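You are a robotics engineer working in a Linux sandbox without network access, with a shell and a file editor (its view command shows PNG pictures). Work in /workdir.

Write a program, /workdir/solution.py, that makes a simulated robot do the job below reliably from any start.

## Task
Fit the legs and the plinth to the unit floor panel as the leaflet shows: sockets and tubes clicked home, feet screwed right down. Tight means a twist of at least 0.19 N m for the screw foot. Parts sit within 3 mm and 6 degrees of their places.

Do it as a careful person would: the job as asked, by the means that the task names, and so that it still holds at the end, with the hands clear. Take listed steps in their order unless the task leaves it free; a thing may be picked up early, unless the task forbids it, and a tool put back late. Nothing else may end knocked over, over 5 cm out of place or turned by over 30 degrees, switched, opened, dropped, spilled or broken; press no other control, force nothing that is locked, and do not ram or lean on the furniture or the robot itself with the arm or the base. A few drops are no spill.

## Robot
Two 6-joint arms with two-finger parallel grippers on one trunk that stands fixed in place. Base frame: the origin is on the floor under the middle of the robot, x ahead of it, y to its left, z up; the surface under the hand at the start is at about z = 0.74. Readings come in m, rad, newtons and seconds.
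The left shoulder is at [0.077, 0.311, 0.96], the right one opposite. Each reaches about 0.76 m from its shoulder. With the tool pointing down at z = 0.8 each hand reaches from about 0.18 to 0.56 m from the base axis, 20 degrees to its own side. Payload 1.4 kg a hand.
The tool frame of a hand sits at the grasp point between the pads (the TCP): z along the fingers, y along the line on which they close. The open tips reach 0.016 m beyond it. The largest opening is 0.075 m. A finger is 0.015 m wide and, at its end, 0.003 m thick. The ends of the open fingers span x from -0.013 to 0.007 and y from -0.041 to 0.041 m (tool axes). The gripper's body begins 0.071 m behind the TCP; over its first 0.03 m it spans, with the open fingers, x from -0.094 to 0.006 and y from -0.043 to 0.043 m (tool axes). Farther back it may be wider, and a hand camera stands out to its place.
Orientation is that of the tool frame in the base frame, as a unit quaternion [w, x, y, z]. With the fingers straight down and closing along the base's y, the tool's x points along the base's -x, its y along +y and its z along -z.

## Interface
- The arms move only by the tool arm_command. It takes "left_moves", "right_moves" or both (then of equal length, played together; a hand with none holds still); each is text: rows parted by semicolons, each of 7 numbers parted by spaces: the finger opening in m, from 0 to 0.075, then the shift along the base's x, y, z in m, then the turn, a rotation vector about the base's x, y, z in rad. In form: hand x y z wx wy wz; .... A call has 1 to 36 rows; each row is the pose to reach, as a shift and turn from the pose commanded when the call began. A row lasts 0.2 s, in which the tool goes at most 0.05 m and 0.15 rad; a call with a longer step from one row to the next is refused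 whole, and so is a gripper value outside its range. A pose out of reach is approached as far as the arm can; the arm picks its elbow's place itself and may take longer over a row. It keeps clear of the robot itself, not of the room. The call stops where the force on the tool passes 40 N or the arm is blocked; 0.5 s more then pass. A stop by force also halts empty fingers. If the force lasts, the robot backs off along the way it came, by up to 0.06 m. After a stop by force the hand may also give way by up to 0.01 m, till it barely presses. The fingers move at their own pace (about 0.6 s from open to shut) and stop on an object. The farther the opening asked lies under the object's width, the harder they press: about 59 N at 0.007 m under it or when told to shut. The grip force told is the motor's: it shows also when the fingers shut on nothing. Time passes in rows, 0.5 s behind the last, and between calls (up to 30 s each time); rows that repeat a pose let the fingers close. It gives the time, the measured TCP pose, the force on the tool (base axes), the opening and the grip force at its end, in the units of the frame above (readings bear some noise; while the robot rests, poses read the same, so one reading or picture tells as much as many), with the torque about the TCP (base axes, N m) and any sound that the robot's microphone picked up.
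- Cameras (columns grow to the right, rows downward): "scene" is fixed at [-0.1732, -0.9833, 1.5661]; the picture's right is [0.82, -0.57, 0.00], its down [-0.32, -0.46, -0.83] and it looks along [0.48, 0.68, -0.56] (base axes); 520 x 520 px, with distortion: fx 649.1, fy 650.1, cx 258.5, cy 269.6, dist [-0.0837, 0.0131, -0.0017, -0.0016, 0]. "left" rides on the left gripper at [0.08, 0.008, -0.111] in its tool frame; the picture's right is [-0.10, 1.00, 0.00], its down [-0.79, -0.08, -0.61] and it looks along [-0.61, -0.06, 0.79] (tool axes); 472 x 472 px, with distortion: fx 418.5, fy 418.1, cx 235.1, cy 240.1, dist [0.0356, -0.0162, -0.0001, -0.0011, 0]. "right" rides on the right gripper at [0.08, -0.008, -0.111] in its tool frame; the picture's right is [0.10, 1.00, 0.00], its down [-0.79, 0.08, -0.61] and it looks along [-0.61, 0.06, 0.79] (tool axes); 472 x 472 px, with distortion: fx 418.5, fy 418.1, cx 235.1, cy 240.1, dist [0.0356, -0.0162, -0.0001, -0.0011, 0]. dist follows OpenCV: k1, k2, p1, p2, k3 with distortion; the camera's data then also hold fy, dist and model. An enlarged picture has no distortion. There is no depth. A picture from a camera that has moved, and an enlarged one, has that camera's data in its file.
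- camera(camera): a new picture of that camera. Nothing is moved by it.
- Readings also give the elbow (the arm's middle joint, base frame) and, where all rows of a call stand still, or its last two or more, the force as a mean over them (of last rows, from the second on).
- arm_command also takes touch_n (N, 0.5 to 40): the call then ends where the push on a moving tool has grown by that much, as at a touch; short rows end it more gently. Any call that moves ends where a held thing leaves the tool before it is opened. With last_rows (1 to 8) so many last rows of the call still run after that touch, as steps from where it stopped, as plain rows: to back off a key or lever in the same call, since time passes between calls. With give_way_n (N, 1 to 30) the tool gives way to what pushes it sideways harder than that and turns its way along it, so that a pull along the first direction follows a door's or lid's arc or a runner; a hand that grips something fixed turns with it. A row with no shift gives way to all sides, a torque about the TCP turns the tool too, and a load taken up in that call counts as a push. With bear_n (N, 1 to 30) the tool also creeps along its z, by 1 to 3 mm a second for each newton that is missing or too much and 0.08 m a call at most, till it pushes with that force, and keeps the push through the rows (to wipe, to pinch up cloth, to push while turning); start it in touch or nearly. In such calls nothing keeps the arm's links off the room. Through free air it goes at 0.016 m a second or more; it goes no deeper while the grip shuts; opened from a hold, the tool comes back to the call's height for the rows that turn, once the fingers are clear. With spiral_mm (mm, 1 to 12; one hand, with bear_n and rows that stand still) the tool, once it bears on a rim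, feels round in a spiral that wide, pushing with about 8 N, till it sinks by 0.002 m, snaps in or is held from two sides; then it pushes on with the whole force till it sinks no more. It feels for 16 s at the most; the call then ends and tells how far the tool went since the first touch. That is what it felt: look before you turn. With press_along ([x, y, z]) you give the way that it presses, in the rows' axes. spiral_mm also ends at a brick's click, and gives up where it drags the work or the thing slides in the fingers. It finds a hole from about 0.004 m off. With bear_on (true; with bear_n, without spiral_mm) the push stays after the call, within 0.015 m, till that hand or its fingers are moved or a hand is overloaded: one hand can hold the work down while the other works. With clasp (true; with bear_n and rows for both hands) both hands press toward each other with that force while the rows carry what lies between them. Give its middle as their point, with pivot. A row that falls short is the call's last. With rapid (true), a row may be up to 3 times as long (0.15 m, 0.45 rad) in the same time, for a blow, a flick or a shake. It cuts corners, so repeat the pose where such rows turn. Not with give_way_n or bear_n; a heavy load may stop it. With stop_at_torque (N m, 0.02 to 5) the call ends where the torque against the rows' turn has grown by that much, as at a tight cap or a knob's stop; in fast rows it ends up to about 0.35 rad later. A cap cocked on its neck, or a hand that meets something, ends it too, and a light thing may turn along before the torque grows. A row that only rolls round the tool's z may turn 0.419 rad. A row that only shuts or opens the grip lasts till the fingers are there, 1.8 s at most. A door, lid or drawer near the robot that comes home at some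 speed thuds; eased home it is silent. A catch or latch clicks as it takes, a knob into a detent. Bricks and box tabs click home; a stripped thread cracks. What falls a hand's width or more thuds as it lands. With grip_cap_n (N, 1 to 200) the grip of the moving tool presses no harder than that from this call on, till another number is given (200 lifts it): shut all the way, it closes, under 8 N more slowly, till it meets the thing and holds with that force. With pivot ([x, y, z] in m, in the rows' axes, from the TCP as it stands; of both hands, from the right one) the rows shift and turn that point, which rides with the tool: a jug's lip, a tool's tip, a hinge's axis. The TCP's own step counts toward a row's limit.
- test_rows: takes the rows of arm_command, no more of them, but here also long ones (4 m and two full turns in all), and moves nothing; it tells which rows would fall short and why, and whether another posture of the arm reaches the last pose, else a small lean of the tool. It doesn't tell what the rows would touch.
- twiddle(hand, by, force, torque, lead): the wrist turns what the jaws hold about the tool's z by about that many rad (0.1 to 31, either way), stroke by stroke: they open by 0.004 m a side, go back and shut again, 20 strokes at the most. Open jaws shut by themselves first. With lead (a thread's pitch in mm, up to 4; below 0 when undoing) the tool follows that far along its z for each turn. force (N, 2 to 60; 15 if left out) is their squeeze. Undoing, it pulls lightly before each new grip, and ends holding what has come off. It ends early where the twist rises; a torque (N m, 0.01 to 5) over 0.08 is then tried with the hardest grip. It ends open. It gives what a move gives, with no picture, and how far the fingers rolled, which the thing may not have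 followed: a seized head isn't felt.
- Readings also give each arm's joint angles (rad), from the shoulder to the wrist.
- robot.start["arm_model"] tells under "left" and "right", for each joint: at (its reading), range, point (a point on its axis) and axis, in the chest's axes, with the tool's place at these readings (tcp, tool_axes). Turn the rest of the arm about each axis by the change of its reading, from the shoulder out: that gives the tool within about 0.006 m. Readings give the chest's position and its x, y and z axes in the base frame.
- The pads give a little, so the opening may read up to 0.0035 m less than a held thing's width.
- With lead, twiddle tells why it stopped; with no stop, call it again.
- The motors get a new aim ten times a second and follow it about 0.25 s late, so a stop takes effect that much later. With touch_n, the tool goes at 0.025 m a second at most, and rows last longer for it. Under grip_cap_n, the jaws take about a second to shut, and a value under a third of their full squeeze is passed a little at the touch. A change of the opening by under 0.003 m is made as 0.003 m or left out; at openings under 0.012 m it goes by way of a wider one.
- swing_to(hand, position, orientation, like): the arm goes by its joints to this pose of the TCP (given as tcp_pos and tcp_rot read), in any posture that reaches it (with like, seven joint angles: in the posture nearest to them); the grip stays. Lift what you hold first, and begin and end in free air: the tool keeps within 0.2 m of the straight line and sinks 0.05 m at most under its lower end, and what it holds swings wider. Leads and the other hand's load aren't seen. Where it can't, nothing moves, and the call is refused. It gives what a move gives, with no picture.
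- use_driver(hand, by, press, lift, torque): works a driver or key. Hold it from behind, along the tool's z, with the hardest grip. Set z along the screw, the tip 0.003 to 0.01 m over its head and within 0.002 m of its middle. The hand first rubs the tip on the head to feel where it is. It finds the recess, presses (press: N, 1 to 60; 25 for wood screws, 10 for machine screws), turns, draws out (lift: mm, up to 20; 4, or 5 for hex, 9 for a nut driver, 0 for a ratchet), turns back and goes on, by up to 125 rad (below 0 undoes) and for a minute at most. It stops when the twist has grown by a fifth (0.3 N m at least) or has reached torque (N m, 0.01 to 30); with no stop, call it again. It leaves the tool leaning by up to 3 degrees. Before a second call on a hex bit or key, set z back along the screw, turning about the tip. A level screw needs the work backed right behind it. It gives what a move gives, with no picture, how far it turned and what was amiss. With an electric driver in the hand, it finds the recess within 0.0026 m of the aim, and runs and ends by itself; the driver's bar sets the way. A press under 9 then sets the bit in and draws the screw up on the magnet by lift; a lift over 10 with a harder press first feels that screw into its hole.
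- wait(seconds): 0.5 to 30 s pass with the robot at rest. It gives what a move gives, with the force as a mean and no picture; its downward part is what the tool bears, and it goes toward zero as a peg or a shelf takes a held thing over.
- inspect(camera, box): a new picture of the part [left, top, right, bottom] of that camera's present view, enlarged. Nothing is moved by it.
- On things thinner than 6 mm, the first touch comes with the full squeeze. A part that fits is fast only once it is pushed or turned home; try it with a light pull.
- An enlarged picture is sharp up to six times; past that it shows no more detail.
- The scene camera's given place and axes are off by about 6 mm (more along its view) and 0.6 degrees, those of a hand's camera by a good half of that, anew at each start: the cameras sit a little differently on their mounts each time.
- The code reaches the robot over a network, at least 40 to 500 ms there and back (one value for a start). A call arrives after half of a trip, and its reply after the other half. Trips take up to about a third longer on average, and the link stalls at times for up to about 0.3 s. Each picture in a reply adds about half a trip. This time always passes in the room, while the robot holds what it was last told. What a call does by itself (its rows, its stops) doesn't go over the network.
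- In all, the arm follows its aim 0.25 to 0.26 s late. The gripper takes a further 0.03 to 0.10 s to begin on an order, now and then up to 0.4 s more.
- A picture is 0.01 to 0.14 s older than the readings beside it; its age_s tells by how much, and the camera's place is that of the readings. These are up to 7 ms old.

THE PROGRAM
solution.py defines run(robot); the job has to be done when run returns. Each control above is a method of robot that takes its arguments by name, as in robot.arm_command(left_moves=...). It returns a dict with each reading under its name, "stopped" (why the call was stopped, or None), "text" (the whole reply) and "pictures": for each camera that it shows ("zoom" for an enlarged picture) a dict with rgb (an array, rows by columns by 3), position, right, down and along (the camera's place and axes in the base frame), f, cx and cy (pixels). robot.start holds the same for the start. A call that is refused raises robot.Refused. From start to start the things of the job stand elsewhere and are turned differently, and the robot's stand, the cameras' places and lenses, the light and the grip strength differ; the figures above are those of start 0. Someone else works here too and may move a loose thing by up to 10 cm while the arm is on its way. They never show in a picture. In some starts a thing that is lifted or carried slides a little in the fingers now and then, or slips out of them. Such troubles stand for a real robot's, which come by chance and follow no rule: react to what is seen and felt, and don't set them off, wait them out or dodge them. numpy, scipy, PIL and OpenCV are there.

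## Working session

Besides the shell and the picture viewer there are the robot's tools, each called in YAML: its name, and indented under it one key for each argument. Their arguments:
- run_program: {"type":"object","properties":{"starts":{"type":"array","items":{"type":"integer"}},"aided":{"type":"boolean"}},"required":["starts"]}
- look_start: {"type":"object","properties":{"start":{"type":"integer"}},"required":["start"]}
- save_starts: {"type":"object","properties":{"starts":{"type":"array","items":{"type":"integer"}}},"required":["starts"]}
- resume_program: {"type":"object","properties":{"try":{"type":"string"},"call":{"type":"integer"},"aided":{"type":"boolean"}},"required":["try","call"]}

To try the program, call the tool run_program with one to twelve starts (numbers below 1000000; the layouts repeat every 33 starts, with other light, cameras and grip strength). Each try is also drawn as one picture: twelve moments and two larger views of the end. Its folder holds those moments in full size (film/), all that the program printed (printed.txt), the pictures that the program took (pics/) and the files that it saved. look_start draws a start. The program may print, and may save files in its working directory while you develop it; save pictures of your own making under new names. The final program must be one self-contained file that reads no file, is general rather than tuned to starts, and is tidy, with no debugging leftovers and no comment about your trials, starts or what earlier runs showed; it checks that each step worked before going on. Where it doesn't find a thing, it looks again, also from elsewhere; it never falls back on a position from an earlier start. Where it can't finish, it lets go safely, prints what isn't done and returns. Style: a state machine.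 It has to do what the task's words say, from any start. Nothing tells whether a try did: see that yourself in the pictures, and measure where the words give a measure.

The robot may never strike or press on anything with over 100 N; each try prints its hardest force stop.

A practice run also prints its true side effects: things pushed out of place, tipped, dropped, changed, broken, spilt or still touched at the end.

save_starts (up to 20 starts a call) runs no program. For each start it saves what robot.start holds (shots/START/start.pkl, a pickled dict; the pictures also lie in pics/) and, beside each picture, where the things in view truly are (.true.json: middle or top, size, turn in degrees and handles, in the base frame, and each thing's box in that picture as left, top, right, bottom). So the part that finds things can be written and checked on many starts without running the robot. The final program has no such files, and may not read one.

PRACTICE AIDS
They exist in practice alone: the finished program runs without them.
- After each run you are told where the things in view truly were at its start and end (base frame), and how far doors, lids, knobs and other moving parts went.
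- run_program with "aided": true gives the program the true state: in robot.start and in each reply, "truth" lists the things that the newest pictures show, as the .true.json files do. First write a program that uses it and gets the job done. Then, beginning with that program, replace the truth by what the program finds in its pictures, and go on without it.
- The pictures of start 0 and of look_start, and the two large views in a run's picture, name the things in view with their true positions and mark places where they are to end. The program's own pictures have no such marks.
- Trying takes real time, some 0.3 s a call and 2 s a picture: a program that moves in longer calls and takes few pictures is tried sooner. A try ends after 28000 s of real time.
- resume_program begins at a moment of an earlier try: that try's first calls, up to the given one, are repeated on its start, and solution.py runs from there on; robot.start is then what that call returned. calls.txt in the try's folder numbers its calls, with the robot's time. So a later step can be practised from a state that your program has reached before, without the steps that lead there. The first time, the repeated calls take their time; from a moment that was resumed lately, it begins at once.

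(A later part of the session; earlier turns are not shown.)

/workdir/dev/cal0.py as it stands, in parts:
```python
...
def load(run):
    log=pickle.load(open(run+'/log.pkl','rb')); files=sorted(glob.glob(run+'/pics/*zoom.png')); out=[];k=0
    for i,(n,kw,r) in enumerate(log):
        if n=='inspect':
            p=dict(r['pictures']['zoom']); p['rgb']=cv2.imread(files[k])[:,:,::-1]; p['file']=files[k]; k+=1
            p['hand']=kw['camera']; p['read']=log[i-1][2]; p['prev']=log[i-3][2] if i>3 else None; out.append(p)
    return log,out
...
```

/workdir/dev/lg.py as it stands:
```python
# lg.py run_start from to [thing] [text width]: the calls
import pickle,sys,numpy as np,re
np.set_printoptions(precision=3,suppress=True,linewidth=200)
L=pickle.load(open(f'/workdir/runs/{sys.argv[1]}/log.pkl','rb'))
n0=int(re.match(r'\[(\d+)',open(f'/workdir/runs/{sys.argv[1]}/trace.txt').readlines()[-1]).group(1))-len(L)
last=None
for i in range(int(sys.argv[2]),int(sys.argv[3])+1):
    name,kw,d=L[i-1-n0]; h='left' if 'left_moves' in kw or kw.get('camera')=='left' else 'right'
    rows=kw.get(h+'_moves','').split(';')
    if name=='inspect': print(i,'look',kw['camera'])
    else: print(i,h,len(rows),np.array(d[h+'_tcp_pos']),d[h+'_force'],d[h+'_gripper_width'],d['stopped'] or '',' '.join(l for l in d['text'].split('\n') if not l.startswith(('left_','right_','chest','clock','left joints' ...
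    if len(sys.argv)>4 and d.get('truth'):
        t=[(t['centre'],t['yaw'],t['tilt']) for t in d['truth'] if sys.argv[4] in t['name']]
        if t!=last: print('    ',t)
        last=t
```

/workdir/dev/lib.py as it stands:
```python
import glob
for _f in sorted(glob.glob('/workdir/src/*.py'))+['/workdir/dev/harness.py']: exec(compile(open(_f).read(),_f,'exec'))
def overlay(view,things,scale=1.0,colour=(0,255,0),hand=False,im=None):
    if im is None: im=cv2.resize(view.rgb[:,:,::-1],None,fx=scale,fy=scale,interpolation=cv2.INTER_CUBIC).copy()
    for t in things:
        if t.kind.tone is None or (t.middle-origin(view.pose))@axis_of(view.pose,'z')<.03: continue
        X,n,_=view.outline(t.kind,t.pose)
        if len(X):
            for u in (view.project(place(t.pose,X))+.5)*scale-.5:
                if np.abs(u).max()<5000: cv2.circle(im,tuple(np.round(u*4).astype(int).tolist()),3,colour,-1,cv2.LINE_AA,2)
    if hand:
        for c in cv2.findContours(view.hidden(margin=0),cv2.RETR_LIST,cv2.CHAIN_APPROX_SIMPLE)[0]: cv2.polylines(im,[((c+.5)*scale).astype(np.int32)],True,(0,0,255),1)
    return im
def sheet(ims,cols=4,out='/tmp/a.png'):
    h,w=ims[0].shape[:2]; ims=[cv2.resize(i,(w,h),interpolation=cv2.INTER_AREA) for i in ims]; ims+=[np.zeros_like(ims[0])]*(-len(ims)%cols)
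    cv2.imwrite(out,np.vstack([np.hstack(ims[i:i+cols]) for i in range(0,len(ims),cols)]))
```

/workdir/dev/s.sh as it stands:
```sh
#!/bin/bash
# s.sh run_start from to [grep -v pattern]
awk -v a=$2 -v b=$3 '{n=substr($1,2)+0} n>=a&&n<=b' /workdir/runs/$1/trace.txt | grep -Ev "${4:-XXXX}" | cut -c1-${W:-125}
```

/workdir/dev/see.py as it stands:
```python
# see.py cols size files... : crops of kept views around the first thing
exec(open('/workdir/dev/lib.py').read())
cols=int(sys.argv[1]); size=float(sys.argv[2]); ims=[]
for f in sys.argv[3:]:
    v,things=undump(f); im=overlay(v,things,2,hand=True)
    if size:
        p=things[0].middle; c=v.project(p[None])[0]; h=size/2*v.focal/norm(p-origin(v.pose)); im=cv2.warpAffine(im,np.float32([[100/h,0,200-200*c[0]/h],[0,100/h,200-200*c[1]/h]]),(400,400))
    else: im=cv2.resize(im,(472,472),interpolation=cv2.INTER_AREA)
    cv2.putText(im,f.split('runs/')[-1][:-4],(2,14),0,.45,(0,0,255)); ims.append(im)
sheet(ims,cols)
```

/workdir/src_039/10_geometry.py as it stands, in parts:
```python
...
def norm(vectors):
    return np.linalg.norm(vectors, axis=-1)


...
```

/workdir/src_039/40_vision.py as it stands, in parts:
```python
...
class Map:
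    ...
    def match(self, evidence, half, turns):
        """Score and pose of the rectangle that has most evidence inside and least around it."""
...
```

```bash
cd /workdir && cat > dev/jl.py <<'E'
# jl.py run_start from to hand: joint readings
import pickle,sys,numpy as np,re
np.set_printoptions(precision=3,suppress=True,linewidth=200)
L=pickle.load(open(f'/workdir/runs/{sys.argv[1]}/log.pkl','rb'))
n0=int(re.match(r'\[(\d+)',open(f'/workdir/runs/{sys.argv[1]}/trace.txt').readlines()[-1]).group(1))-len(L)
h=sys.argv[4]
for i in range(int(sys.argv[2]),int(sys.argv[3])+1):
    name,kw,d=L[i-1-n0]
    if h+'_moves' in kw: print(i,np.array(d[h+'_joint angles']),np.array(d[h+'_tcp_pos']),d[h+'_force'],np.array(kw[h+'_moves'].split(';')[-1].split(),float)[1:])
E
python3 dev/jl.py 039_start45 153 190 right; python3 dev/see.py 3 0.14 runs/039_start45/v_0157_side1.pkl runs/039_start45/v_0171_side1.pkl runs/039_start45/v_0181_side1.pkl
```

```text
153 [0.504 1.189 0.    0.618 0.885 1.541 0.087] [ 0.566 -0.011  0.824] [-11.6, -7.3, -0.2] [ 0.087  0.268 -0.061 -0.005  0.025  0.514]
158 [0.506 1.243 0.    0.576 0.888 1.536 0.093] [ 0.566 -0.008  0.807] [-11.4, -5.9, -0.5] [-0.001  0.004 -0.016  0.012  0.024 -0.026]
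159 [0.504 1.251 0.    0.581 0.866 1.529 0.094] [ 0.568 -0.007  0.801] [-1.5, -1.4, 6.4] [ 0.    -0.005 -0.028 -0.     0.008 -0.008]
160 [0.497 1.213 0.    0.656 0.808 1.529 0.087] [ 0.572 -0.011  0.804] [10.4, 7.5, 1.6] [ 0.016 -0.007  0.043  0.015 -0.084  0.01 ]
161 [0.497 1.154 0.    0.778 0.717 1.532 0.094] [ 0.57  -0.011  0.804] [11.1, 6.9, 0.8] [-0.004 -0.004 -0.001 -0.002  0.001 -0.037]
162 [0.497 1.295 0.    0.469 0.92  1.534 0.093] [ 0.576 -0.008  0.809] [-8.8, -4.1, 0.1] [ 0.001  0.004 -0.012 -0.042  0.054  0.025]
163 [0.503 1.232 0.    0.517 0.962 1.534 0.093] [ 0.565 -0.011  0.827] [10.7, 5.8, -0.2] [-0.009  0.007  0.044  0.016 -0.024  0.01 ]
167 [0.508 1.307 0.    0.463 0.944 1.546 0.093] [ 0.569 -0.008  0.803] [2.6, -0.1, 2.0] [-0.     0.001 -0.055 -0.023  0.028 -0.004]
168 [0.504 1.246 0.    0.585 0.86  1.543 0.094] [ 0.57  -0.009  0.804] [12.9, 7.1, 0.4] [ 0.01   0.004  0.033  0.064 -0.056 -0.004]
169 [0.508 1.206 0.    0.677 0.806 1.543 0.096] [ 0.566 -0.009  0.801] [12.0, 7.1, -1.3] [-0.007  0.004 -0.001  0.005  0.001  0.005]
172 [0.503 1.309 0.    0.461 0.941 1.541 0.099] [ 0.571 -0.009  0.802] [-8.6, -4.4, 0.4] [-0.002 -0.014 -0.032 -0.045  0.1   -0.02 ]
173 [0.499 1.264 0.    0.447 0.995 1.534 0.098] [ 0.568 -0.011  0.829] [9.1, 5.2, -1.4] [ 0.008  0.003  0.061  0.034 -0.071  0.01 ]
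174 [0.504 1.274 0.    0.447 1.005 1.532 0.098] [ 0.563 -0.011  0.823] [-5.3, -3.6, 1.4] [-0.015 -0.001 -0.044 -0.046  0.075  0.015]
178 [0.504 1.396 0.    0.286 1.087 1.539 0.098] [ 0.56  -0.013  0.799] [-1.4, -0.1, 12.2] [-0.023 -0.02  -0.07  -0.117  0.138 -0.005]
179 [0.503 1.388 0.    0.297 1.079 1.539 0.098] [ 0.562 -0.013  0.801] [0.7, 0.6, 9.6] [ 0.018  0.009  0.029  0.049 -0.096 -0.001]
182 [0.499 1.351 0.    0.374 1.042 1.536 0.099] [ 0.561 -0.015  0.801] [0.0, -0.5, 7.6] [-0.01  -0.005 -0.     0.013  0.043 -0.031]
183 [0.506 1.379 0.    0.325 1.068 1.539 0.11 ] [ 0.559 -0.012  0.797] [-1.6, -1.7, 17.7] [-0.034 -0.01  -0.053 -0.081  0.142  0.011]
184 [0.501 1.421 0.    0.251 1.11  1.539 0.105] [ 0.559 -0.015  0.794] [-1.8, -0.9, 25.0] [-0.016 -0.018 -0.029 -0.043  0.087  0.019]
185 [0.501 1.422 0.    0.274 1.103 1.539 0.101] [ 0.556 -0.018  0.787] [-3.0, 0.3, 28.8] [-0.017 -0.011 -0.022 -0.04   0.071  0.003]
186 [0.501 1.424 0.    0.272 1.103 1.539 0.101] [ 0.556 -0.018  0.787] [-3.2, -0.6, 28.6] [-0.017 -0.01  -0.022 -0.037  0.067 -0.003]
187 [0.501 1.449 0.    0.227 1.124 1.539 0.101] [ 0.557 -0.017  0.786] [-3.2, -0.8, 32.2] [-0.093 -0.046 -0.112 -0.186  0.353  0.001]
188 [0.501 1.464 0.    0.195 1.14  1.539 0.099] [ 0.556 -0.017  0.785] [-1.9, -0.2, 35.9] [-0.109 -0.055 -0.124 -0.218  0.409  0.001]
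189 [0.503 1.292 0.    0.543 0.951 1.536 0.099] [ 0.553 -0.017  0.787] [2.8, 1.8, 29.7] [ 0.005  0.011  0.023  0.054 -0.054 -0.004]
190 [0.506 1.424 0.    0.274 1.103 1.538 0.099] [ 0.554 -0.015  0.786] [-3.9, -2.8, 31.5] [-0.01  -0.003 -0.01  -0.029  0.056  0.001]
```

View /tmp/a.png

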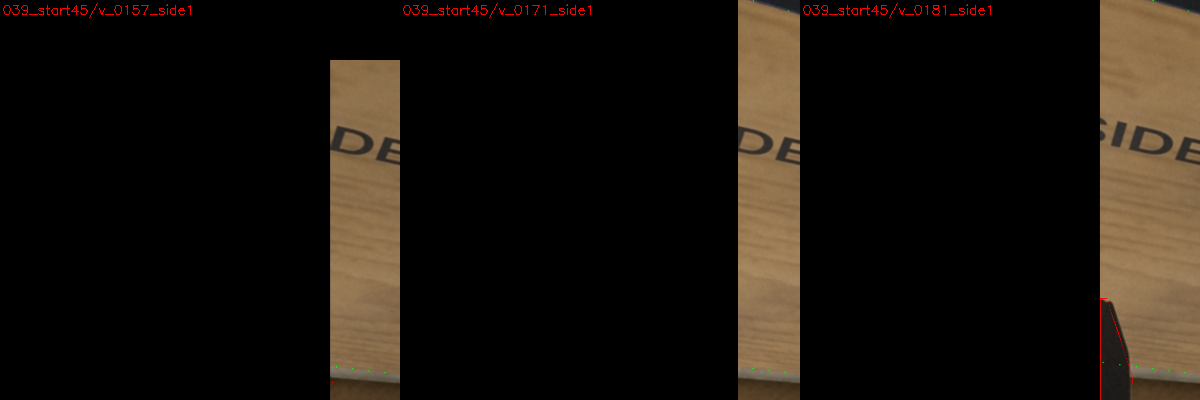

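```bash
cd /workdir && cat > dev/st.py <<'E'
import pickle,sys,numpy as np,re,glob
np.set_printoptions(precision=1,suppress=True,linewidth=200)
rows=[];fits=[]
for d in sorted(glob.glob('/workdir/runs/03[0-9]_*')+glob.glob('/workdir/runs/04*_*')+glob.glob('/workdir/runs/02[6-9]_*')):
    try: L=pickle.load(open(d+'/log.pkl','rb')); T=open(d+'/trace.txt').readlines()
    except Exception as e: continue
    n0=int(re.match(r'\[(\d+)',T[-1]).group(1))-len(L); kind=None; cur=None
    for l in T:
        m=re.match(r'\[(\d+) \d+s\]\s+(.*)',l)
        if not m: continue
        i=int(m.group(1)); s=m.group(2)
        if s.startswith('MOVE'): kind,hole,h=s.split()[1:4]
        if s.startswith('fitting tilt'): cur=dict(kind=kind,hole=hole,tilt=int(s.split()[-1]),n=0,el=[],d=d[-12:],i=i); fits.append(cur)
        if s.startswith(('hover','peck','slide')) and cur and i-1-n0>=0:
            j=i-1-n0
            while L[j][0]=='inspect': j-=1
            el=L[j][2][h+'_joint angles'][3]; cur['el'].append(el)
            v=[np.array(x.split(),float) for x in re.findall(r'\[([^\]]*)\]',s)]
            if s.startswith('hover'): rows.append((el,0,np.linalg.norm(v[0])))
            else:
                cur['n']+=1
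                if s.startswith('peck'): rows.append((el,1,np.linalg.norm(v[1]-v[0])))
rows=np.array(rows); B=[0,.5,.6,.7,.8,1,1.2,1.5,3]
for a,b in zip(B,B[1:]):
    r=rows[(rows[:,0]>a)&(rows[:,0]<=b)]; f=[c for c in fits if c['el'] and a<np.median(c['el'])<=b]
    if len(f): print(a,b,'hover',np.percentile(r[r[:,1]==0,2],[50,90]),'peck',np.percentile(r[r[:,1]==1,2],[50,90]),'fits',len(f),'dabs',np.mean([c['n'] for c in f]).round(1),max(c['n'] for c in f),{k:sum(c['kind']==k for c in f) for k in ('socket','tube','clip','foot')})
for t0,t1 in ((-1,10),(10,20),(20,30),(30,40),(40,90)):
    f=[c for c in fits if c['el'] and t0<c['tilt']<=t1 and np.median(c['el'])>.7]
    if f: print('tilt',t0,t1,len(f),np.mean([c['n'] for c in f]).round(1),{k:(sum(c['kind']==k for c in f),round(np.mean([c['n'] for c in f if c['kind']==k] or [0]),1)) for k in ('socket','tube','clip','foot')})
E
python3 dev/st.py
```

```text
Traceback (most recent call last):
  File "/workdir/dev/st.py", line 18, in <module>
    v=[np.array(x.split(),float) for x in re.findall(r'\[([^\]]*)\]',s)]
       ~~~~~~~~^^^^^^^^^^^^^^^^^
ValueError: could not convert string to float: '[-4.4,'
```

```bash
cd /workdir && sed -i "s/re.findall(r'\\\\\[(\[^\\\\\]\]\*)\\\\\]',s)\]/re.findall(r'\\\\[([^\\\\],]*)\\\\]',s)]/" dev/st.py && grep -n findall dev/st.py && python3 dev/st.py
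```

```text
18:            v=[np.array(x.split(),float) for x in re.findall(r'\[([^\],]*)\]',s)]Traceback (most recent call last):
  File "/workdir/dev/st.py", line 18, in <module>
    v=[np.array(x.split(),float) for x in re.findall(r'\[([^\],]*)\]',s)]
       ~~~~~~~~^^^^^^^^^^^^^^^^^
ValueError: could not convert string to float: 'True'
```

```bash
cd /workdir && python3 - <<'E'
s=open('dev/st.py').read()
s=s.replace(r"r'\[([^\],]*)\]'",r"r'\[([-0-9. ]*)\]'")
open('dev/st.py','w').write(s)
E
python3 dev/st.py
```

```text
Traceback (most recent call last):
  File "/workdir/dev/st.py", line 22, in <module>
    if s.startswith('peck'): rows.append((el,1,np.linalg.norm(v[1]-v[0])))
                                                              ~^^^
IndexError: list index out of range
```

```bash
cd /workdir && sed -i "s/if s.startswith('peck'): rows/if s.startswith('peck') and len(v)>1: rows/" dev/st.py && python3 dev/st.py
```

```text
0 0.5 hover [3.3 7.4] peck [ 6.2 12.4] fits 2 dabs 3.5 5 {'socket': 2, 'tube': 0, 'clip': 0, 'foot': 0}
0.5 0.6 hover [0.7 1. ] peck [3.3 4. ] fits 2 dabs 4.0 7 {'socket': 2, 'tube': 0, 'clip': 0, 'foot': 0}
0.6 0.7 hover [1.9 3.5] peck [2.8 5. ] fits 4 dabs 2.2 4 {'socket': 2, 'tube': 1, 'clip': 1, 'foot': 0}
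0.7 0.8 hover [1.4 3. ] peck [1.5 5. ] fits 16 dabs 3.6 24 {'socket': 12, 'tube': 2, 'clip': 2, 'foot': 0}
0.8 1 hover [1.6 3.1] peck [1.2 4.2] fits 78 dabs 1.9 8 {'socket': 25, 'tube': 23, 'clip': 13, 'foot': 17}
1 1.2 hover [1.2 2.7] peck [1.  2.2] fits 76 dabs 1.4 8 {'socket': 16, 'tube': 30, 'clip': 11, 'foot': 19}
1.2 1.5 hover [1.3 3.1] peck [1.1 4.4] fits 71 dabs 2.2 16 {'socket': 18, 'tube': 20, 'clip': 10, 'foot': 23}
1.5 3 hover [1.1 2.9] peck [0.9 3.5] fits 50 dabs 1.8 13 {'socket': 23, 'tube': 13, 'clip': 1, 'foot': 13}
tilt -1 10 142 1.9 {'socket': (46, np.float64(2.2)), 'tube': (64, np.float64(1.8)), 'clip': (8, np.float64(1.9)), 'foot': (24, np.float64(1.8))}
tilt 10 20 65 1.4 {'socket': (28, np.float64(1.6)), 'tube': (12, np.float64(1.3)), 'clip': (2, np.float64(1.5)), 'foot': (23, np.float64(1.3))}
tilt 20 30 65 2.0 {'socket': (16, np.float64(1.4)), 'tube': (7, np.float64(1.4)), 'clip': (22, np.float64(2.7)), 'foot': (20, np.float64(1.9))}
tilt 30 40 16 3.4 {'socket': (4, np.float64(6.8)), 'tube': (5, np.float64(1.0)), 'clip': (3, np.float64(6.0)), 'foot': (4, np.float64(1.2))}
tilt 40 90 3 3.3 {'socket': (0, np.float64(0.0)), 'tube': (0, np.float64(0.0)), 'clip': (2, np.float64(3.0)), 'foot': (1, np.float64(4.0))}
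```

```bash
cd /workdir && cat >> dev/st.py <<'E'
for c in fits:
    if c['n']>=5: print(c['d'],c['i'],c['kind'],c['hole'],'tilt',c['tilt'],'n',c['n'],np.median(c['el']).round(2))
E
python3 dev/st.py | tail -n +14; W=150 dev/s.sh 039_start37 100 330 'in hand|relocate|reach|shut|ends' | head -70
```

```text
/032_start29 124 socket 0 tilt 21 n 5 0.84
/032_start29 157 socket 1 tilt 10 n 5 1.0
/034_start29 172 socket 2 tilt 6 n 7 1.24
s/034_start3 124 socket 0 tilt 11 n 5 0.85
/035_start26 205 socket 3 tilt 5 n 6 1.39
/035_start26 432 clip 1 tilt 25 n 8 1.19
/035_start31 127 socket 0 tilt 35 n 24 0.73
/035_start31 473 clip 0 tilt 40 n 16 0.73
/035_start31 728 foot 1 tilt 25 n 8 0.85
s/035_start4 227 tube 0 tilt 10 n 5 0.93
s/035_start4 324 tube 2 tilt 0 n 5 1.31
s/035_start8 363 tube 3 tilt 0 n 10 1.48
/039_start36 200 socket 3 tilt 5 n 13 2.01
/039_start37 146 socket 0 tilt 14 n 5 0.49
/039_start45 152 socket 1 tilt 26 n 7 0.58
/039_start48 377 tube 3 tilt 0 n 13 1.47
/039_start48 661 foot 1 tilt 20 n 5 1.06
/039_start56 173 socket 2 tilt 6 n 7 1.02
/039_start58 791 foot 3 tilt 5 n 8 1.95
/039_start59 445 clip 1 tilt 25 n 16 1.21
/039_start65 175 socket 2 tilt 0 n 6 1.69
[116 214s]   former []
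[116 214s] survey 56 0 missing [('plinth', 0), ('socket', 0), ('foot', 0), ('socket', 0), ('foot', 0), ('socket', 0), ('tube', 0), ('foot', 1), ('tube
[116 214s] MOVE socket 0 left [0.49 0.26 0.77] 0 tilt 15 final 0.6000
[124 240s]   fitting tilt 16
[129 249s]   panel [-2.4  1.5  0.1  0.  -0.2  2.2] 53 0.9500
[129 249s]   sight side seat 92 0.8800 held 93 0.6800 [-0.  -1.8 -0.4] meas [-2.2 -5.5 -1. ] upd [-2.1 -4.8 -1.3] sd [0.7 2.5 1.4]
[129 249s]   sight own  seat 41 0.9500 held 55 0.6500 [-0.1  0.6  0. ] meas [-1.   5.  -0.9] upd [ 0.5  4.4 -2.3] sd [0.6 0.6 0.6]
[130 252s]   hover [0.3 0.5] [ 0.8  0.9 -0.7  0.7 -0.8 -0.9]
[131 254s]   peck aim [0. 0.] at [-0.4 -0.3] sunk 7.8000 [-0.6  0.5  2.7]
[133 256s]   press 10 sunk 10.9000 lean 0.2000 [ 3.8 -1.1 11.2]
[134 257s]   press 16 sunk 10.9000 lean 0.2000 [ 1.3 -0.3 11.1]
[135 258s]   press 21 sunk 10.9000 lean 0.2000 [ 1.3  0.1 11.3]
[136 259s]   press 25 sunk 10.9000 lean 0.2000 [ 1.1  0.  11.2]
[137 260s]   press 29 sunk 10.9000 lean 0.2000 [1.5 0.1 9.8]
[138 261s]   press 33 sunk 10.9000 lean 0.2000 [ 1.9  0.  10.2]
[139 262s]   press 0 sunk 10.9000 lean 0.5000 [ 7.8 -3.2  9. ]
[140 264s] SETBACK insert the socket did not go home
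[146 277s]   find_panel 2 [-2.2 -1.4  0.   0.   0.   6.1] [np.float64(0.97), np.float64(0.93)]
[146 277s]   fitting tilt 14
[152 292s]   panel [-1.3  2.3  0.4  0.  -0.9  7. ] 57 0.9700
[152 292s]   sight side seat 97 0.9100 held 75 0.6100 [ 0.2 -4.3 -0. ] meas [-1.2 -2.8 -1.5] upd [-1.1 -3.3 -1.2] sd [0.6 2.6 1.4]
[152 292s]   sight own  seat 35 0.9500 held 58 0.7100 [-0.3  0.  -0.1] meas [-3.7  5.5  0.4] upd [-0.8  4.7 -2.5] sd [0.6 0.7 0.6]
[153 295s]   hover [-0.5 -1.3] [ 1.3  0.9 -0.9  1.  -1.1  0.8]
[154 297s]   peck aim [0. 0.] at [ 1.7 -1.5] sunk -1.3000 [10.  -3.1  2.1]
[155 299s]   slide aim [-3.5  2.2] at [ 2.9 -1.4] sunk -0.7000 [11.2 -4.   2.8]
[156 301s]   slide aim [-8.3  4.2] at [ 1.6 -0.1] sunk -0.2000 [12.4 -4.6  1.3]
[161 304s]   panel [-1.4  2.4  0.2  0.  -0.8  6.7] 49 0.9400
[161 304s]   sight side seat 86 0.8800 held 77 0.6200 [-0.4 -0.4  0. ] meas [ 0.8 -4.8  1.8] upd [ 0.3 -0.5 -0.3] sd [0.5 0.8 0.5]
[161 304s]   sight own  seat 32 1.0000 held 69 0.8500 [-0.   0.  -0.1] meas [-1.7  1.7  1.5] upd [-0.1  0.8 -0.4] sd [0.5 0.6 0.5]
[162 306s]   hover [-2.4  0.1] [-0.9  1.2 -3.8  1.8  0.9 -1.1]
[163 308s]   peck aim [-0.5  0.5] at [-4.3  2.5] sunk -2.0000 [10.7 -3.2  2.4]
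[164 310s]   ! arm_command None | heard: snap
[164 310s]   slide aim [ 4.7 -2.3] at [-1.2  0.5] sunk 11.2000 [-3.   1.1  2.7]
[166 313s]   press 10 sunk 12.0000 lean 0.8000 [-2.2 -2.   7.9]
[167 314s]   press 16 sunk 12.3000 lean 0.9000 [-5.5  0.5 19.5]
[168 316s]   press 21 sunk 11.8000 lean 0.7000 [ 5.  -4.3 20.2]
[169 317s]   press 25 sunk 17.6000 lean 1.5000 [-2.6 -0.1 29. ]
[170 318s]   press 29 sunk 12.9000 lean 0.8000 [ 3.5 -4.2 27.1]
[171 320s]   press 33 sunk 18.6000 lean 2.1000 [-6.5  0.8 36.5]
[172 322s]   press 0 sunk 11.8000 lean 0.9000 [ 5.2 -4.2 -0.3]
[173 324s] SETBACK insert the socket did not go home
[178 335s]   find_panel 2 [17.8 -0.   0.   0.   0.  11.2] [np.float64(0.09), np.float64(0.06)]
[182 342s]   find_panel 4 [27.6  0.   0.   0.   0.   7.3] [np.float64(0.1), np.float64(0.06)]
[185 349s]   ! arm_command stopped in row 6 (left hand): the held thing left the tool; the commanded pose is now the measured one | stopped in row 6 (
[186 352s]   ! arm_command None | heard: thud, thud
[195 369s]   find_panel 10 [ -13.7 -319.3    0.     0.     0.    -3.6] [np.float64(0.09), np.float64(0.37)]
[195 369s] SETBACK recover the panel is not in sight
[199 376s]   find_panel 2 [23.7 -0.   0.   0.   0.   0.7] [np.float64(0.11), np.float64(0.03)]
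[203 386s]   find_panel 4 [32.3 -0.   0.   0.   0.   6. ] [np.float64(0.11), np.float64(0.09)]
[213 404s]   find_panel 9 [ -27.7  300.6    0.     0.     0.  -718.8] [np.float64(0.09), np.float64(0.09)]
[213 404s] SETBACK recover the panel is not in sight
[217 412s]   find_panel 2 [ -7.2 328.4   0.    0.    0.  109.9] [np.float64(0.1), np.float64(0.1)]
[221 420s]   find_panel 4 [-56.4 297.8   0.    0.    0.  758.1] [np.float64(0.09), np.float64(0.1)]
[235 449s]   find_panel 11 [ 23.5  -0.3   0.    0.    0.  -10.4] [np.float64(0.1), np.float64(0.07)]
[235 449s] SETBACK recover the panel is not in sight
[239 459s]   find_panel 2 [  33.9 -315.     0.     0.     0.  -231.9] [np.float64(0.08), np.float64(0.1)]
[243 466s]   find_panel 4 [ 18.   -0.4   0.    0.    0.  -16.6] [np.float64(0.1), np.float64(0.1)]
[255 490s]   find_panel 10 [-56.  311.7   0.    0.    0.  747.7] [np.float64(0.09), np.float64(0.1)]
[255 490s] SETBACK recover the panel is not in sight
[259 499s]   find_panel 2 [23.7 -0.1  0.   0.   0.  19.3] [np.float64(0.08), np.float64(0.07)]
[261 503s]   find_panel 3 [-23.9 363.6   0.    0.    0.  318.9] [np.float64(0.07), np.float64(0.14)]
[273 527s]   find_panel 9 [25.6 -0.3  0.   0.   0.  -7.4] [np.float64(0.1), np.float64(0.09)]
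[273 527s] SETBACK recover the panel is not in sight
[275 538s] SETBACK finish a part slipped out of the left hand
[275 538s] END ['socket 1'] 8 setbacks
[275 538s] cpu 42.3440
```

```bash
cd /workdir && grep -h "out of reach" runs/03[5-9]*/trace.txt | sed -E 's/.*\(rows? [0-9-]+: ([^;]*);.*/\1/' | sort | uniq -c; grep -A1 "other arm" runs/03[5-9]*/trace.txt | grep -v "other arm" | grep -v "^--" | awk '{print $3}' | sort | uniq -c; W=170 dev/s.sh 039_start56 560 900 'in hand|sight|panel \[|hover|ends|former' | head -90
```

```text
     19 the arm can't take that pose from this posture
     30 the arm would meet the other arm
      2 the arm would meet the robot's body
     11 press
      2 reach
      1 relocate
[561 990s]   stroke 113 of 113 False [-0.05  0.19  0.17] [-3.9  4.6 -0.2]
[565 1002s]   stroke 113 of 226 False [-0.05 -0.03  0.13] [-2.6  3.9  0.8]
[569 1014s]   stroke 112 of 338 False [-0.16  0.13  0.16] [-3.4  4.1 -0. ]
[573 1025s]   stroke 113 of 451 False [0.07 0.03 0.13] [-3.7  4.1 -0.7]
[578 1038s]   stroke 113 of 564 False [0.   0.05 0.14] [-4.1  4.4 -0.3]
[582 1050s]   stroke 113 of 677 False [-0.07 -0.04  0.11] [-2.9  3.3 -0.2]
[586 1062s]   stroke 113 of 790 False [-0.05  0.04  0.15] [-3.3  3.9  0.6]
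[590 1074s]   stroke 113 of 903 False [-0.17  0.19  0.14] [-2.4  3.2 -0.6]
[594 1083s]   stroke 21 of 1016 False [ 0.   -0.03  0.16] [-2.1 -1.   1.4]
[595 1085s]   stroke 32 of 1016 False [-0.09 -0.01  0.12] [-3.1 -0.5  1.2]
[596 1087s]   stroke 43 of 1016 False [-0.12 -0.01  0.22] [-3.6 -0.4  0.7]
[597 1089s]   stroke 53 of 1016 False [-0.14  0.14  0.4 ] [-4.8 -0.1  0.6]
[598 1091s]   check [-0.1   0.07  0.39] 53.5000 False
[599 1092s]   check [-0.07  0.02  0.41] 54.7000 False
[600 1094s]   check [-0.04 -0.01  0.43] 56.2000 False
[601 1095s]   check [ 0.02 -0.11  0.41] 57.7000 False
[602 1096s]   check [ 0.14 -0.29  0.48] 58.9000 True
[610 1112s]   find_panel 3 [ 1.3  3.   0.   0.   0.  -0.8] [np.float64(0.95), np.float64(0.9)]
[611 1112s] MOVE foot 1 left [0.55 0.32 0.76] 0 tilt 10 ('rest', array([0.36, 0.09, 0.74]), 0) 0.2000
[614 1124s]   relocate foot [-1. -1.  1.  4. -4. -0.] 100 1.0000
[616 1127s]   reach [-1.4  0.4 -1.3  0.1  5.4 -1. ]
[617 1129s]   shut 0.0535 [-1.4  0.4 -1.3  0.1  5.4 -1. ] [0.4 0.9 3. ]
[624 1139s]   down [-0.3  1.   2.7  6.6  7.2 -1.3] [ 1.2 -0.3  9.3]
[627 1143s] MOVE foot 1 right [0.36 0.09 0.76] 0 tilt 10 final 0.5000
[630 1153s]   relocate foot [  0.   2.   6.  30. -14.  -0.] 98 1.0000
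[632 1156s]   reach [ 0.3  0.1  0.3  2.  -0.5  0.6]
[633 1158s]   shut 0.0535 [ 0.9  0.8  0.3  5.1 -2.9  0.6] [2.7 2.6 2.7]
[636 1161s]   fitting tilt 11
[643 1176s]   peck aim [0. 0.] at [-1.4  1.2] sunk 7.5000 [3.2 0.7 1.1]
[644 1177s]   lowered -0.1000 [10.4  1.5  2.5]
[648 1181s]   strokes right 150 tilt 15
[651 1190s]   foot [-0.8 -2.3  2.3  0.6 -0.1  0. ] 83 0.8400
[653 1194s]   reach [-0.2  1.1  0.4  0.2 -1.4  4.4]
[655 1201s]   stroke 143 of 0 False [-0.11 -0.03  0.13] [-0.6  3.6 -0.8]
[659 1214s]   stroke 143 of 143 False [-0.04 -0.08  0.12] [-0.9  3.  -1. ]
[663 1227s]   stroke 143 of 287 False [-0.11  0.01  0.12] [-0.3  2.9  0. ]
[667 1241s]   stroke 143 of 429 False [-0.12  0.22  0.11] [-0.4  2.8 -0.5]
[671 1254s]   stroke 143 of 572 False [-0.05 -0.02  0.15] [-1.   2.6 -0.8]
[675 1267s]   stroke 143 of 715 False [ 0.   -0.13  0.13] [-0.1  2.8 -0.4]
[679 1280s]   stroke 143 of 859 False [ 0.06 -0.29  0.12] [-1.2  4.2 -1.8]
[683 1291s]   stroke 35 of 1002 False [-0.01 -0.32  0.11] [-2.   1.8 -1.4]
[684 1293s]   stroke 46 of 1002 False [-0.02 -0.03  0.16] [-1.8  1.6 -0.8]
[685 1295s]   stroke 57 of 1002 False [-0.11 -0.01  0.28] [-2.7  1.7 -1.7]
[686 1296s]   check [-0.19 -0.03  0.27] 58.3000 False
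[687 1297s]   check [-0.1  -0.06  0.3 ] 59.3000 False
[688 1299s]   check [-0.11 -0.08  0.31] 61.2000 False
[689 1300s]   check [-0.13 -0.06  0.34] 62.3000 False
[690 1302s]   check [-0.15 -0.07  0.35] 63.5000 False
[691 1303s]   check [-0.07 -0.03  0.38] 64.9000 False
[692 1304s]   check [-0.05 -0.03  0.37] 66.6000 False
[693 1306s]   check [-0.04 -0.05  0.43] 67.9000 False
[694 1307s]   check [-0.1  -0.04  0.45] 69.0000 False
[695 1308s]   check [-0.12 -0.04  0.42] 70.5000 False
[696 1310s]   check [-0.12  0.    0.47] 71.8000 True
[704 1324s]   find_panel 3 [ 0.6  0.2  0.   0.   0.  -0.4] [np.float64(0.96), np.float64(0.91)]
[705 1324s] MOVE foot 2 left [0.7  0.07 0.76] 1 tilt 45 ('rest', array([ 0.46, -0.15,  0.76]), 0) 1.9000
[708 1335s]   relocate foot [-6.  2. -3. -0. -6.  0.] 94 0.9600
[713 1342s]   reach [ 0.6 -0.4  1.7 -0.9 -2.1 -0.5]
[714 1344s]   shut 0.0541 [ 0.1 -2.   1.7 -0.2 -2.4 -2.4] [-7.8  1.5  1.7]
[721 1356s]   down [ 2.8  1.  -0.7 -6.6 -3.7  3.2] [-5.3  6.8  2.2]
[724 1360s] MOVE foot 2 right [ 0.47 -0.15  0.78] 0 tilt 5 final 0.3000
[727 1371s]   relocate foot [  3.  -1.   2.  -1. -13.   0.] 78 0.8100
[732 1378s]   reach [ 0.4 -0.2  0.9  1.6 -3.7  0.3]
[733 1380s]   shut 0.0535 [ 1.6  0.2  1.7  3.5 -9.4  0.3] [5.  0.6 0.9]
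[736 1383s]   fitting tilt 5
[743 1397s]   peck aim [0. 0.] at [ 0.  -0.8] sunk 7.4000 [0.  0.7 3.4]
[744 1398s]   lowered 0.3000 [-2.   0.2  3.3]
[748 1402s]   strokes right 190 tilt 0
[751 1412s]   foot [ 0.2  0.1  4.9  0.4  0.2 -0. ] 73 0.9400
[755 1418s]   reach [-0.1 -0.5 -0.4  0.4  1.6  3.6]
[757 1426s]   stroke 184 of 0 False [0.1  0.01 0.09] [-0.8  2.1 -2.4]
[761 1445s]   stroke 183 of 184 False [ 0.23 -0.21  0.08] [-1.4  4.  -3.6]
[765 1461s]   stroke 183 of 367 False [ 0.24 -0.29  0.13] [-0.9  3.8 -2.7]
[769 1477s]   stroke 183 of 549 False [ 0.11 -0.05  0.1 ] [-0.3  2.9 -1.4]
[773 1493s]   stroke 183 of 733 False [ 0.22 -0.63  0.12] [-1.2  4.8 -2.2]
[777 1508s]   stroke 121 of 915 False [ 0.12 -0.02  0.11] [-4.1  1.7 -1.8]
[778 1510s]   stroke 132 of 915 False [ 0.42 -0.12  0.07] [-4.2  2.8 -2.4]
[779 1512s]   stroke 143 of 915 False [ 0.55 -0.09  0.24] [-3.3  3.1 -2.6]
[780 1514s]   check [ 0.51 -0.15  0.21] 143.4000 False
[781 1515s]   check [ 0.42 -0.06  0.21] 145.0000 False
[782 1516s]   check [ 0.34 -0.02  0.25] 146.7000 False
[783 1518s]   check [ 0.58 -0.24  0.26] 147.6000 False
[784 1519s]   check [ 0.54 -0.3   0.26] 148.8000 False
[785 1521s]   check [ 0.28 -0.11  0.32] 150.5000 False
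[786 1522s]   check [ 0.48 -0.2   0.32] 151.9000 False
[787 1523s]   check [0.2  0.13 0.33] 153.5000 False
[788 1525s]   check [ 0.51 -0.2   0.38] 154.7000 False
[789 1526s]   check [ 0.52 -0.28  0.35] 155.6000 False
[790 1528s]   check [ 0.51 -0.26  0.41] 157.0000 False
[791 1529s]   check [ 0.51 -0.3   0.43] 158.5000 False
```

```bash
cd /workdir && for r in 56 41 52 62; do echo "== $r"; W=150 dev/s.sh 039_start$r 0 3000 'in hand|sight|panel|hover|ends|former|stroke|check|  foot|peck|slide|TRUE|press' | grep -B5 -E "SETBACK" | grep -v "^--" | head -34; done
```

```text
== 56
[323 560s]   relocate tube [-2. -2.  0.  0. -3. 13.] 69 0.7800
[326 564s]   reach [-1.1  1.4 -0.7 -1.5  3.7  0.4]
[327 566s]   shut 0.0310 [-1.1  1.4 -0.7 -1.5  3.7  0.4] [ 0.8 -0.6  2.4]
[334 579s]   down [ -1.   -0.3  -1.2 -10.1   5.4   7.5] [-4.1 -2.4  5.7]
[337 583s] MOVE tube 2 left [0.32 0.31 0.79] 0 tilt 10 final 0.3000
[337 583s] SETBACK take no free way for the left arm
[755 1418s]   reach [-0.1 -0.5 -0.4  0.4  1.6  3.6]
[801 1544s] MOVE foot 3 right [ 0.72 -0.31  0.76] 0 tilt 72 ('rest', array([ 0.33, -0.41,  0.75]), 59) 11.3000
[803 1571s]   relocate foot [ -4.  -1.  -1.   5. -12.  -0.] 80 0.9100
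[807 1577s]   reach [  1.1  -0.2   1.5  -2.2 -10.6   7.3]
[808 1578s]   shut 0.0000 [  0.8  -0.1   1.7  -3.5 -10.9   7.9] [11.3 -2.9 -5.5]
[811 1582s] SETBACK take the foot was missed
[1053 2038s] survey 20 0 missing [('plinth', 1), ('foot', 0)]
[1053 2038s] MOVE foot 3 right [ 0.73 -0.3   0.76] 0 tilt 72 ('rest', array([ 0.33, -0.41,  0.75]), 59) 11.0000
[1056 2069s]   relocate foot [-1.  4. -2.  2. -0.  0.] 63 0.8600
[1058 2072s]   reach [ 0.1 -1.  -0.9  5.4  6.8 -3.4]
[1059 2073s]   shut 0.0000 [ 0.5 -1.1 -0.2  4.9  4.8 -3.4] [-9.5  1.2  3.6]
[1062 2077s] SETBACK take the foot was missed
[1108 2158s] survey 19 0 missing [('foot', 1)]
[1108 2158s] MOVE foot 3 right [ 0.75 -0.29  0.76] 1 tilt 73 ('rest', array([ 0.33, -0.41,  0.75]), 59) 11.3000
[1111 2191s]   relocate foot [ -2.   1.   1.   3. -13.   0.] 62 0.9000
[1114 2196s]   reach [-0.6  0.5  0.2  1.1  0.1 -0.4]
[1115 2197s]   shut 0.0000 [ 0.5  0.2  1.2  0.7 -1.7 -0.4] [-10.8   2.5   5.2]
[1118 2201s] SETBACK take the foot was missed
== 41
[315 568s]   relocate tube [-0. -1. -0.  4.  3. 28.] 53 0.6000
[317 571s]   reach [-0.5 -0.6 -0.3 -0.9  1.5  1. ]
[318 572s]   shut 0.0310 [ 0.8 -1.6  0.5 -2.1 -2.5  1.3] [-1.6  1.7  2.3]
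[325 586s]   down [-0.2 -2.  -0.6 -0.8  5.5 -0.9] [-2.1 -2.6  3.6]
[328 590s] MOVE tube 2 left [0.38 0.35 0.79] 0 tilt 10 final 0.3000
[328 590s] SETBACK take no free way for the left arm
[717 1364s]   reach [ 1.  -0.2  1.   2.8 -2.6  0.5]
[770 1493s] MOVE foot 3 left [0.73 0.1  0.76] 0 tilt 72 ('rest', array([0.37, 0.31, 0.75]), 59) 11.1000
[773 1519s]   relocate foot [ -3.  -2.  -0.  -8. -11.  -0.] 84 0.9300
[781 1529s]   reach [  3.2  -1.6   2.4   0.9 -11.9   4.7]
[782 1530s]   shut 0.0000 [ 2.7 -1.4  3.   2.  -7.9  6.7] [12.8 -0.1 -5.5]
[785 1534s] SETBACK take the foot was missed
[832 1614s] survey 20 0 missing [('foot', 59)]
[832 1614s] SETBACK choose no foot can be brought to its seat
[878 1728s] survey 20 0 missing [('plinth', 0), ('foot', 59)]
[878 1728s] SETBACK choose no foot can be brought to its seat
[924 1840s] survey 20 0 missing [('plinth', 0), ('foot', 59)]
[924 1840s] SETBACK choose no foot can be brought to its seat
[972 1962s] survey 20 0 missing [('plinth', 0), ('foot', 59)]
[972 1962s] SETBACK choose no foot can be brought to its seat
[1022 2092s] survey 20 0 missing [('plinth', 0), ('foot', 59)]
[1022 2092s] SETBACK choose no foot can be brought to its seat
[1070 2215s] survey 20 0 missing [('plinth', 0), ('foot', 59)]
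[1070 2215s] SETBACK choose no foot can be brought to its seat
== 52
[298 596s]   relocate tube [ -0.   1.  -1. -32. -41.   4.] 120 0.9600
[301 602s]   reach [-0.3  0.4 -0.9  5.6  5.2 -1.1]
[302 604s]   shut 0.0311 [-0.6  0.6 -0.9  6.5  7.  -1.1] [-1.4  0.   3. ]
[309 619s]   down [  3.6  -0.1  -0.2   1.3 -14.5  -1.2] [-3.6  0.   4.9]
[312 624s] MOVE tube 2 left [0.45 0.37 0.79] 0 tilt 10 final 0.4000
[312 624s] SETBACK take no free way for the left arm
[494 1004s]   shut 0.0392 [ 0.6 -1.1  0.2  0.7 -2.9 -0.9] [-1.6 -0.6  3.5]
[497 1007s]   fitting tilt 26
[505 1025s]   lowered -0.3000 [-2.3 -0.7  3.7]
[509 1031s] MOVE foot 0 left [ 0.39 -0.03  0.76] 1 tilt 36 final 2.5000
[512 1039s]   relocate foot [0. 0. 0. 0. 0. 0.] 0 0.0000
[512 1039s] SETBACK take the foot is not where it was
[769 1616s]   reach [ 0.8  1.8  1.   1.5 -8.6  3. ]
[770 1617s]   shut 0.0152 [ 1.1  1.9  1.1  1.6 -9.6  3. ] [ 7.2 -0.3 -0.2]
[777 1630s]   down [-1.1 -0.3  3.7 -0.6  5.1 -0.5] [-0.1  0.6  5.9]
[780 1635s] MOVE foot 2 left [0.41 0.31 0.76] 59 tilt 35 final 1.7000
[782 1640s]   relocate foot [  6.   7.  -0.   5.   9. 294.] 16 0.1700
[782 1640s] SETBACK take the foot is not where it was
[908 1924s]   ! arm_command stopped in row 5 (left hand): the torque grew by the amount asked; the commanded pose is now the measured one | stopped in
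[917 1938s] MOVE foot 3 right [ 0.8  -0.3   0.76] 0 tilt 66 ('rest', array([ 0.42, -0.32,  0.75]), 59) 12.8000
[920 1964s]   relocate foot [ -3.   2.  -0.  -6. -14.  -0.] 94 0.9900
[925 1972s]   reach [-0.9  0.3  0.4 -1.2  1.8 -1.6]
[926 1974s]   shut 0.0000 [-0.5  0.2  0.7  2.1  2.  -3.2] [-13.3   1.4   4.7]
[929 1978s] SETBACK take the foot was missed
[970 2082s]   reach [ 0.9  0.2  1.1 -1.3 -1.9 -1.8]
[971 2083s]   shut 0.0148 [ 0.9  0.2  1.1 -1.3 -1.9 -1.8] [ 9.9 -0.8  0.1]
[978 2097s]   down [-1.3  0.3  2.2  0.4  6.1 -1.7] [0.4 0.6 6.4]
[981 2102s] MOVE foot 3 right [ 0.41 -0.29  0.76] 59 tilt 44 final 1.4000
[983 2107s]   relocate foot [0. 0. 0. 0. 0. 0.] 0 0.0000
[983 2107s] SETBACK take the foot is not where it was
== 62
[276 522s]   ! arm_command None | right hand out of reach, approached as far as the arm can: row 1 (row 1: the arm would meet the other arm; short by 
[277 523s]   ! arm_command None | right hand out of reach, approached as far as the arm can: row 1 (row 1: the arm would meet the other arm; short by 
[278 524s]   ! arm_command None | right hand out of reach, approached as far as the arm can: row 1 (row 1: the arm would meet the other arm; short by 
[279 525s]   ! arm_command None | right hand out of reach, approached as far as the arm can: row 1 (row 1: the arm would meet the other arm; short by 
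[280 526s]   ! arm_command None | right hand out of reach, approached as far as the arm can: row 1 (row 1: the arm would meet the other arm; short by 
[282 529s] SETBACK insert the tube did not go home
[326 631s]   shut 0.0310 [ 0.3  0.  -0.1  3.  -4.9  1.2] [0.8 1.7 3.3]
[329 635s]   fitting tilt 10
[339 654s]   ! arm_command None | heard: snap
[344 660s] DRAG right [ 0.427 -0.281  0.781] [ 0.389 -0.282  0.781]
[350 686s]   reach [ 0.5  0.7  1.4  0.2 -0.6  0.3]
[385 748s] SETBACK survey no free way for the left arm
[851 1775s]   ! arm_command stopped in row 4 (left hand): the torque grew by the amount asked; the commanded pose is now the measured one | stopped in
[861 1790s] MOVE foot 3 right [ 0.76 -0.22  0.76] 0 tilt 72 ('rest', array([ 0.36, -0.32,  0.75]), 59) 10.9000
[864 1816s]   relocate foot [ -1.   1.  -2.  -2. -18.  -0.] 94 0.9700
[866 1820s]   reach [ 0.7 -0.7  0.6 -2.3  1.  -1. ]
[867 1821s]   shut 0.0000 [ 0.8 -0.6  0.9  3.6  4.3 -3.1] [-9.1 -0.8  4.3]
[870 1826s] SETBACK take the foot was missed
```

```bash
cd /workdir && cat dev/build.sh; ls dev; cat dev/harness.py 2>/dev/null | head -80
```

```text
#!/bin/bash
# usage: build.sh final | build.sh [experiment.py ...]   (env CK=checkpoint, STOP=python expr)
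cd /workdir
if [ "$1" = final ]; then python3 - <<'P'
import glob
t='\n\n'.join(open(f).read() for f in sorted(glob.glob('src/*.py')))
open('solution.py','w').write(''.join(l for l in t.splitlines(True) if not l.rstrip().endswith('# dev')))
P
else (for f in src/*.py; do cat $f; echo; done; cat dev/harness.py; echo "CK='$CK'; STOP='''${STOP:-False}'''; KEEP=${KEEP:-True}"; for f in "$@"; do cat dev/$f; done) > solution.py; fi
python3 -m py_compile solution.py
base.py
build.sh
cal0.py
cal1.py
cal2.py
cal_0.pkl
cal_17.pkl
cal_6.pkl
e1.py
e2.py
e3.py
e4.py
e5.py
e6.py
ed.py
ff.py
ff2.py
fr1.py
harness.py
j1.py
j2.py
j3.py
jl.py
kin.py
kin0.py
layouts.py
lg.py
lib.py
mont.py
p.py
pk.py
pk2.py
pl.sh
q.py
r1.py
r2.py
r3.py
r4.py
r5.py
reach.py
s.sh
see.py
shape.py
st.py
sv.py
t1.py
t2.py
t3.py
t4.py
t5.py
tone.py
tone2.py
tr.sh
x1.py
x10.py
x2.py
x20.py
x21.py
x22.py
x3.py
x30.py
x4.py
x5.py
x6.py
x7.py
x8.py
x9.py

# ================================================================ DEV HARNESS
import pickle, time, os, sys, traceback
np.set_printoptions(precision=4, suppress=True, linewidth=170)
class Spy:
    def __init__(s, robot):
        s.r = robot; s.start = robot.start; s.Refused = robot.Refused; s.log = []; s.truth = robot.start.get('truth'); s.clock = robot.start.get('clock', 0); s.n0 = 0; s.pics = 0
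    def __getattr__(s, name):
        if name.startswith('__'): raise AttributeError(name)
        def call(**kw):
            r = getattr(s.r, name)(**kw)
            d = {k: v for k, v in r.items() if k != 'pictures'}
            s.log.append((name, kw, d)); s.clock = r.get('clock', s.clock); s.reply = r
            if r.get('truth'): s.truth = r['truth']
            if r.get('stopped') or 'out of reach' in r['text'] or 'heard' in r['text']:
                say('  !', name, r.get('stopped'), '|', ' '.join(l for l in r['text'].split('\n') if not l.startswith(('left_', 'right_', 'chest', 'clock', 'left joints', 'right joints')))[:300])
            return r
        return call
    @property
    def n(s): return s.n0 + len(s.log)
SPY = None
def say(*a):
    if SPY is None: return print(*a)
    line = f'[{SPY.n} {SPY.clock:.0f}s] ' + ' '.join(f'{x:.4f}' if isinstance(x, (float, np.floating)) else str(x) for x in a)
    with open('trace.txt', 'a') as f: f.write(line + '\n')
class Pk(pickle.Pickler):
    def persistent_id(s, o):
        if isinstance(o, Spy): return ('spy',)
        if isinstance(o, np.ndarray) and o.dtype == np.uint8 and o.size > 1e5:
            import hashlib; h = hashlib.md5(o.tobytes()).hexdigest(); f = f'/workdir/cache/{h}.png'
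            if not os.path.exists(f): cv2.imwrite(f, o)
            return ('im', f)
        if isinstance(o, type) and o.__name__ in globals() and globals()[o.__name__] is o: return ('g', o.__name__)
        if isinstance(o, Kind):
            for k, v in globals().items():
                if v is o: return ('g', k)
class Un(pickle.Unpickler):
    def persistent_load(s, p): return SPY if p[0] == 'spy' else cv2.imread(p[1], -1) if p[0] == 'im' else globals().get(p[1], Drum)
def dump(o, name):
    with open(name, 'wb') as f: Pk(f).dump(o)
def undump(name):
    with open(name, 'rb') as f: return Un(f).load()
def dev_run(robot, body):
    global SPY
    SPY = Spy(robot); t = time.process_time()
    try: body(SPY)
    except Exception: say(traceback.format_exc()); print(traceback.format_exc()[-600:])
    finally:
        pickle.dump(SPY.log, open('log.pkl', 'wb')); say('cpu', time.process_time() - t)
def true_things(truth, name): return [t for t in truth if name in t['name']]
HOLDER_ = HOLDER
def things_from_truth(truth, panel):
    tp = true_things(truth, 'panel')[0]
    M = panel @ inverse(shift(*tp['centre'][:2], 0.758) @ spin('z', tp['yaw'] * DEG)); out = []
    for t in truth:
        kind = {'leg socket': SOCKET, 'leg tube': TUBE, 'screw foot': FOOT, 'plinth clip': CLIP, 'short navy plinth': PLINTH, 'leg parts holder': HOLDER_}.get(t['name'])
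        if kind is None: continue
        T = M @ shift(*t['centre']) @ spin('z', t['yaw'] * DEG) @ spin('y', t['tilt'] * DEG) @ shift(*-kind.middle)
        out.append(Thing(kind, T))
    return out

KEEP = False
def keep(name, view, things):
    if SPY is not None and KEEP: dump((view, things), f'v_{SPY.n:04d}_{name}.pkl')
def verdict(rig, arm, part):
    if not SPY.truth: return
    rig.look(arm); tp = true_things(SPY.truth, 'panel')
    if tp: SPY.tp = tp[0]
    tp = getattr(SPY, 'tp', None)
    if tp is None: return
    P = shift(*tp['centre'][:2], 0.758) @ spin('z', tp['yaw'] * DEG); want = place(inverse(rig.panel.pose), part.middle[None])[0]
    c = [(norm(place(inverse(P), np.array([t['centre']]))[0] - want), t) for t in SPY.truth if part.kind.name in t['name']]
    if c:
        t = min(c, key=lambda a: a[0])[1]; say('  TRUE', t['name'], ((place(inverse(P), np.array([t['centre']]))[0] - want) * 1e3).round(1), 'yaw', round(t['yaw'] - tp['yaw']), 'tilt', t['tilt'], 'panel', tp['centre'][:2], tp['yaw'])
def describe(c):
    sk = lambda g: f"{np.degrees(np.arcsin(abs(g[0,1]))):.0f}"
    return ' | '.join(f"{a.name} x{g[0][0,3]:.2f} h{g[0][2,3]:.3f} t{lean_of(g[0]@spin('x',np.pi))/DEG:.0f} m{sk(g[0])}>{sk(g[-1])} blind{blindness(a,g[-1]):.1f}" for a, (_, g, _) in c.holds.items()) + f' cost {c.cost:.1f} z{c.way[0,2,3]:.2f} {"final" if c.final else "rest"}'
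def job_body(robot):
    if CK:
        mine = os.path.basename(os.getcwd()).split('_')[1]
```

```bash
cd /workdir && sed -n 80,120p dev/harness.py; cat dev/x30.py | head -30; python3 dev/lg.py 039_start56 803 815 foot 30 | cut -c1-330
```

```text
        mine = os.path.basename(os.getcwd()).split('_')[1]
        job, robot.n0 = undump('/workdir/runs/' + [c for c in CK.split() if mine + '/' in c][0])
        job.setbacks = dict.fromkeys(STEPS, 0); job.plans = dict.fromkeys(STEPS, 0); pass
    else: job = Job(robot)
    job_loop(job, robot)
def job_loop(job, robot):
    while job.state != 'done':
        if job.state in ('choose', 'survey', 'recover', 'hang_plinth', 'check_plinth'): dump((job, robot.n), f'ck_{robot.n:04d}_{job.state}.pkl')
        if eval(STOP): break
        job.advance()
def run(robot): dev_run(robot, job_body)
def body(robot):
    job, robot.n0 = undump('/workdir/runs/' + CK); rig = job.rig
    job.setbacks = dict.fromkeys(STEPS, 0); job.carry = None; rig.clicks = 0
    rig.find_panel([rig.arms[0]])
    job_loop(job, robot)
def run(robot): dev_run(robot, body)
803 look right
     [([0.388, -0.046, 0.867], -68.0, 0), ([0.51, -0.041, 0.867], -42.0, 0), ([0.519, -0.251, 0.867], 72.0, 0), ([0.731, -0.305, 0.76], 79.0, 0)]
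804 right 6 [ 0.681 -0.341  0.79 ] [-9.8, 2.6, 4.0] 0.036  
805 right 5 [ 0.697 -0.33   0.783] [-11.6, 2.8, 4.7] 0.036  
806 right 3 [ 0.698 -0.331  0.787] [10.0, -2.3, -4.4] 0.036  
807 right 3 [ 0.697 -0.333  0.788] [10.3, -2.8, -6.0] 0.036  
808 right 1 [ 0.697 -0.333  0.788] [11.3, -2.9, -5.5] 0.0  
     [([0.388, -0.046, 0.867], -68.0, 0), ([0.51, -0.041, 0.867], -42.0, 0), ([0.519, -0.251, 0.867], 72.0, 0), ([0.742, -0.29, 0.76], 42.0, 0)]
809 right 1 [ 0.697 -0.333  0.788] [5.8, -1.3, -3.9] 0.035  
810 right 2 [ 0.686 -0.35   0.799] [11.2, -2.5, -4.0] 0.035  
811 right 6 [ 0.656 -0.371  0.805] [9.2, -2.4, -5.3] 0.035  
812 right 8 [ 0.613 -0.412  0.82 ] [7.6, -3.0, -5.1] 0.035  
813 right 22 [ 0.408 -0.233  1.004] [7.5, 0.3, 3.2] 0.035  
814 look right
815 right 10 [ 0.258 -0.388  1.022] [3.6, -0.9, 2.1] 0.035  
```

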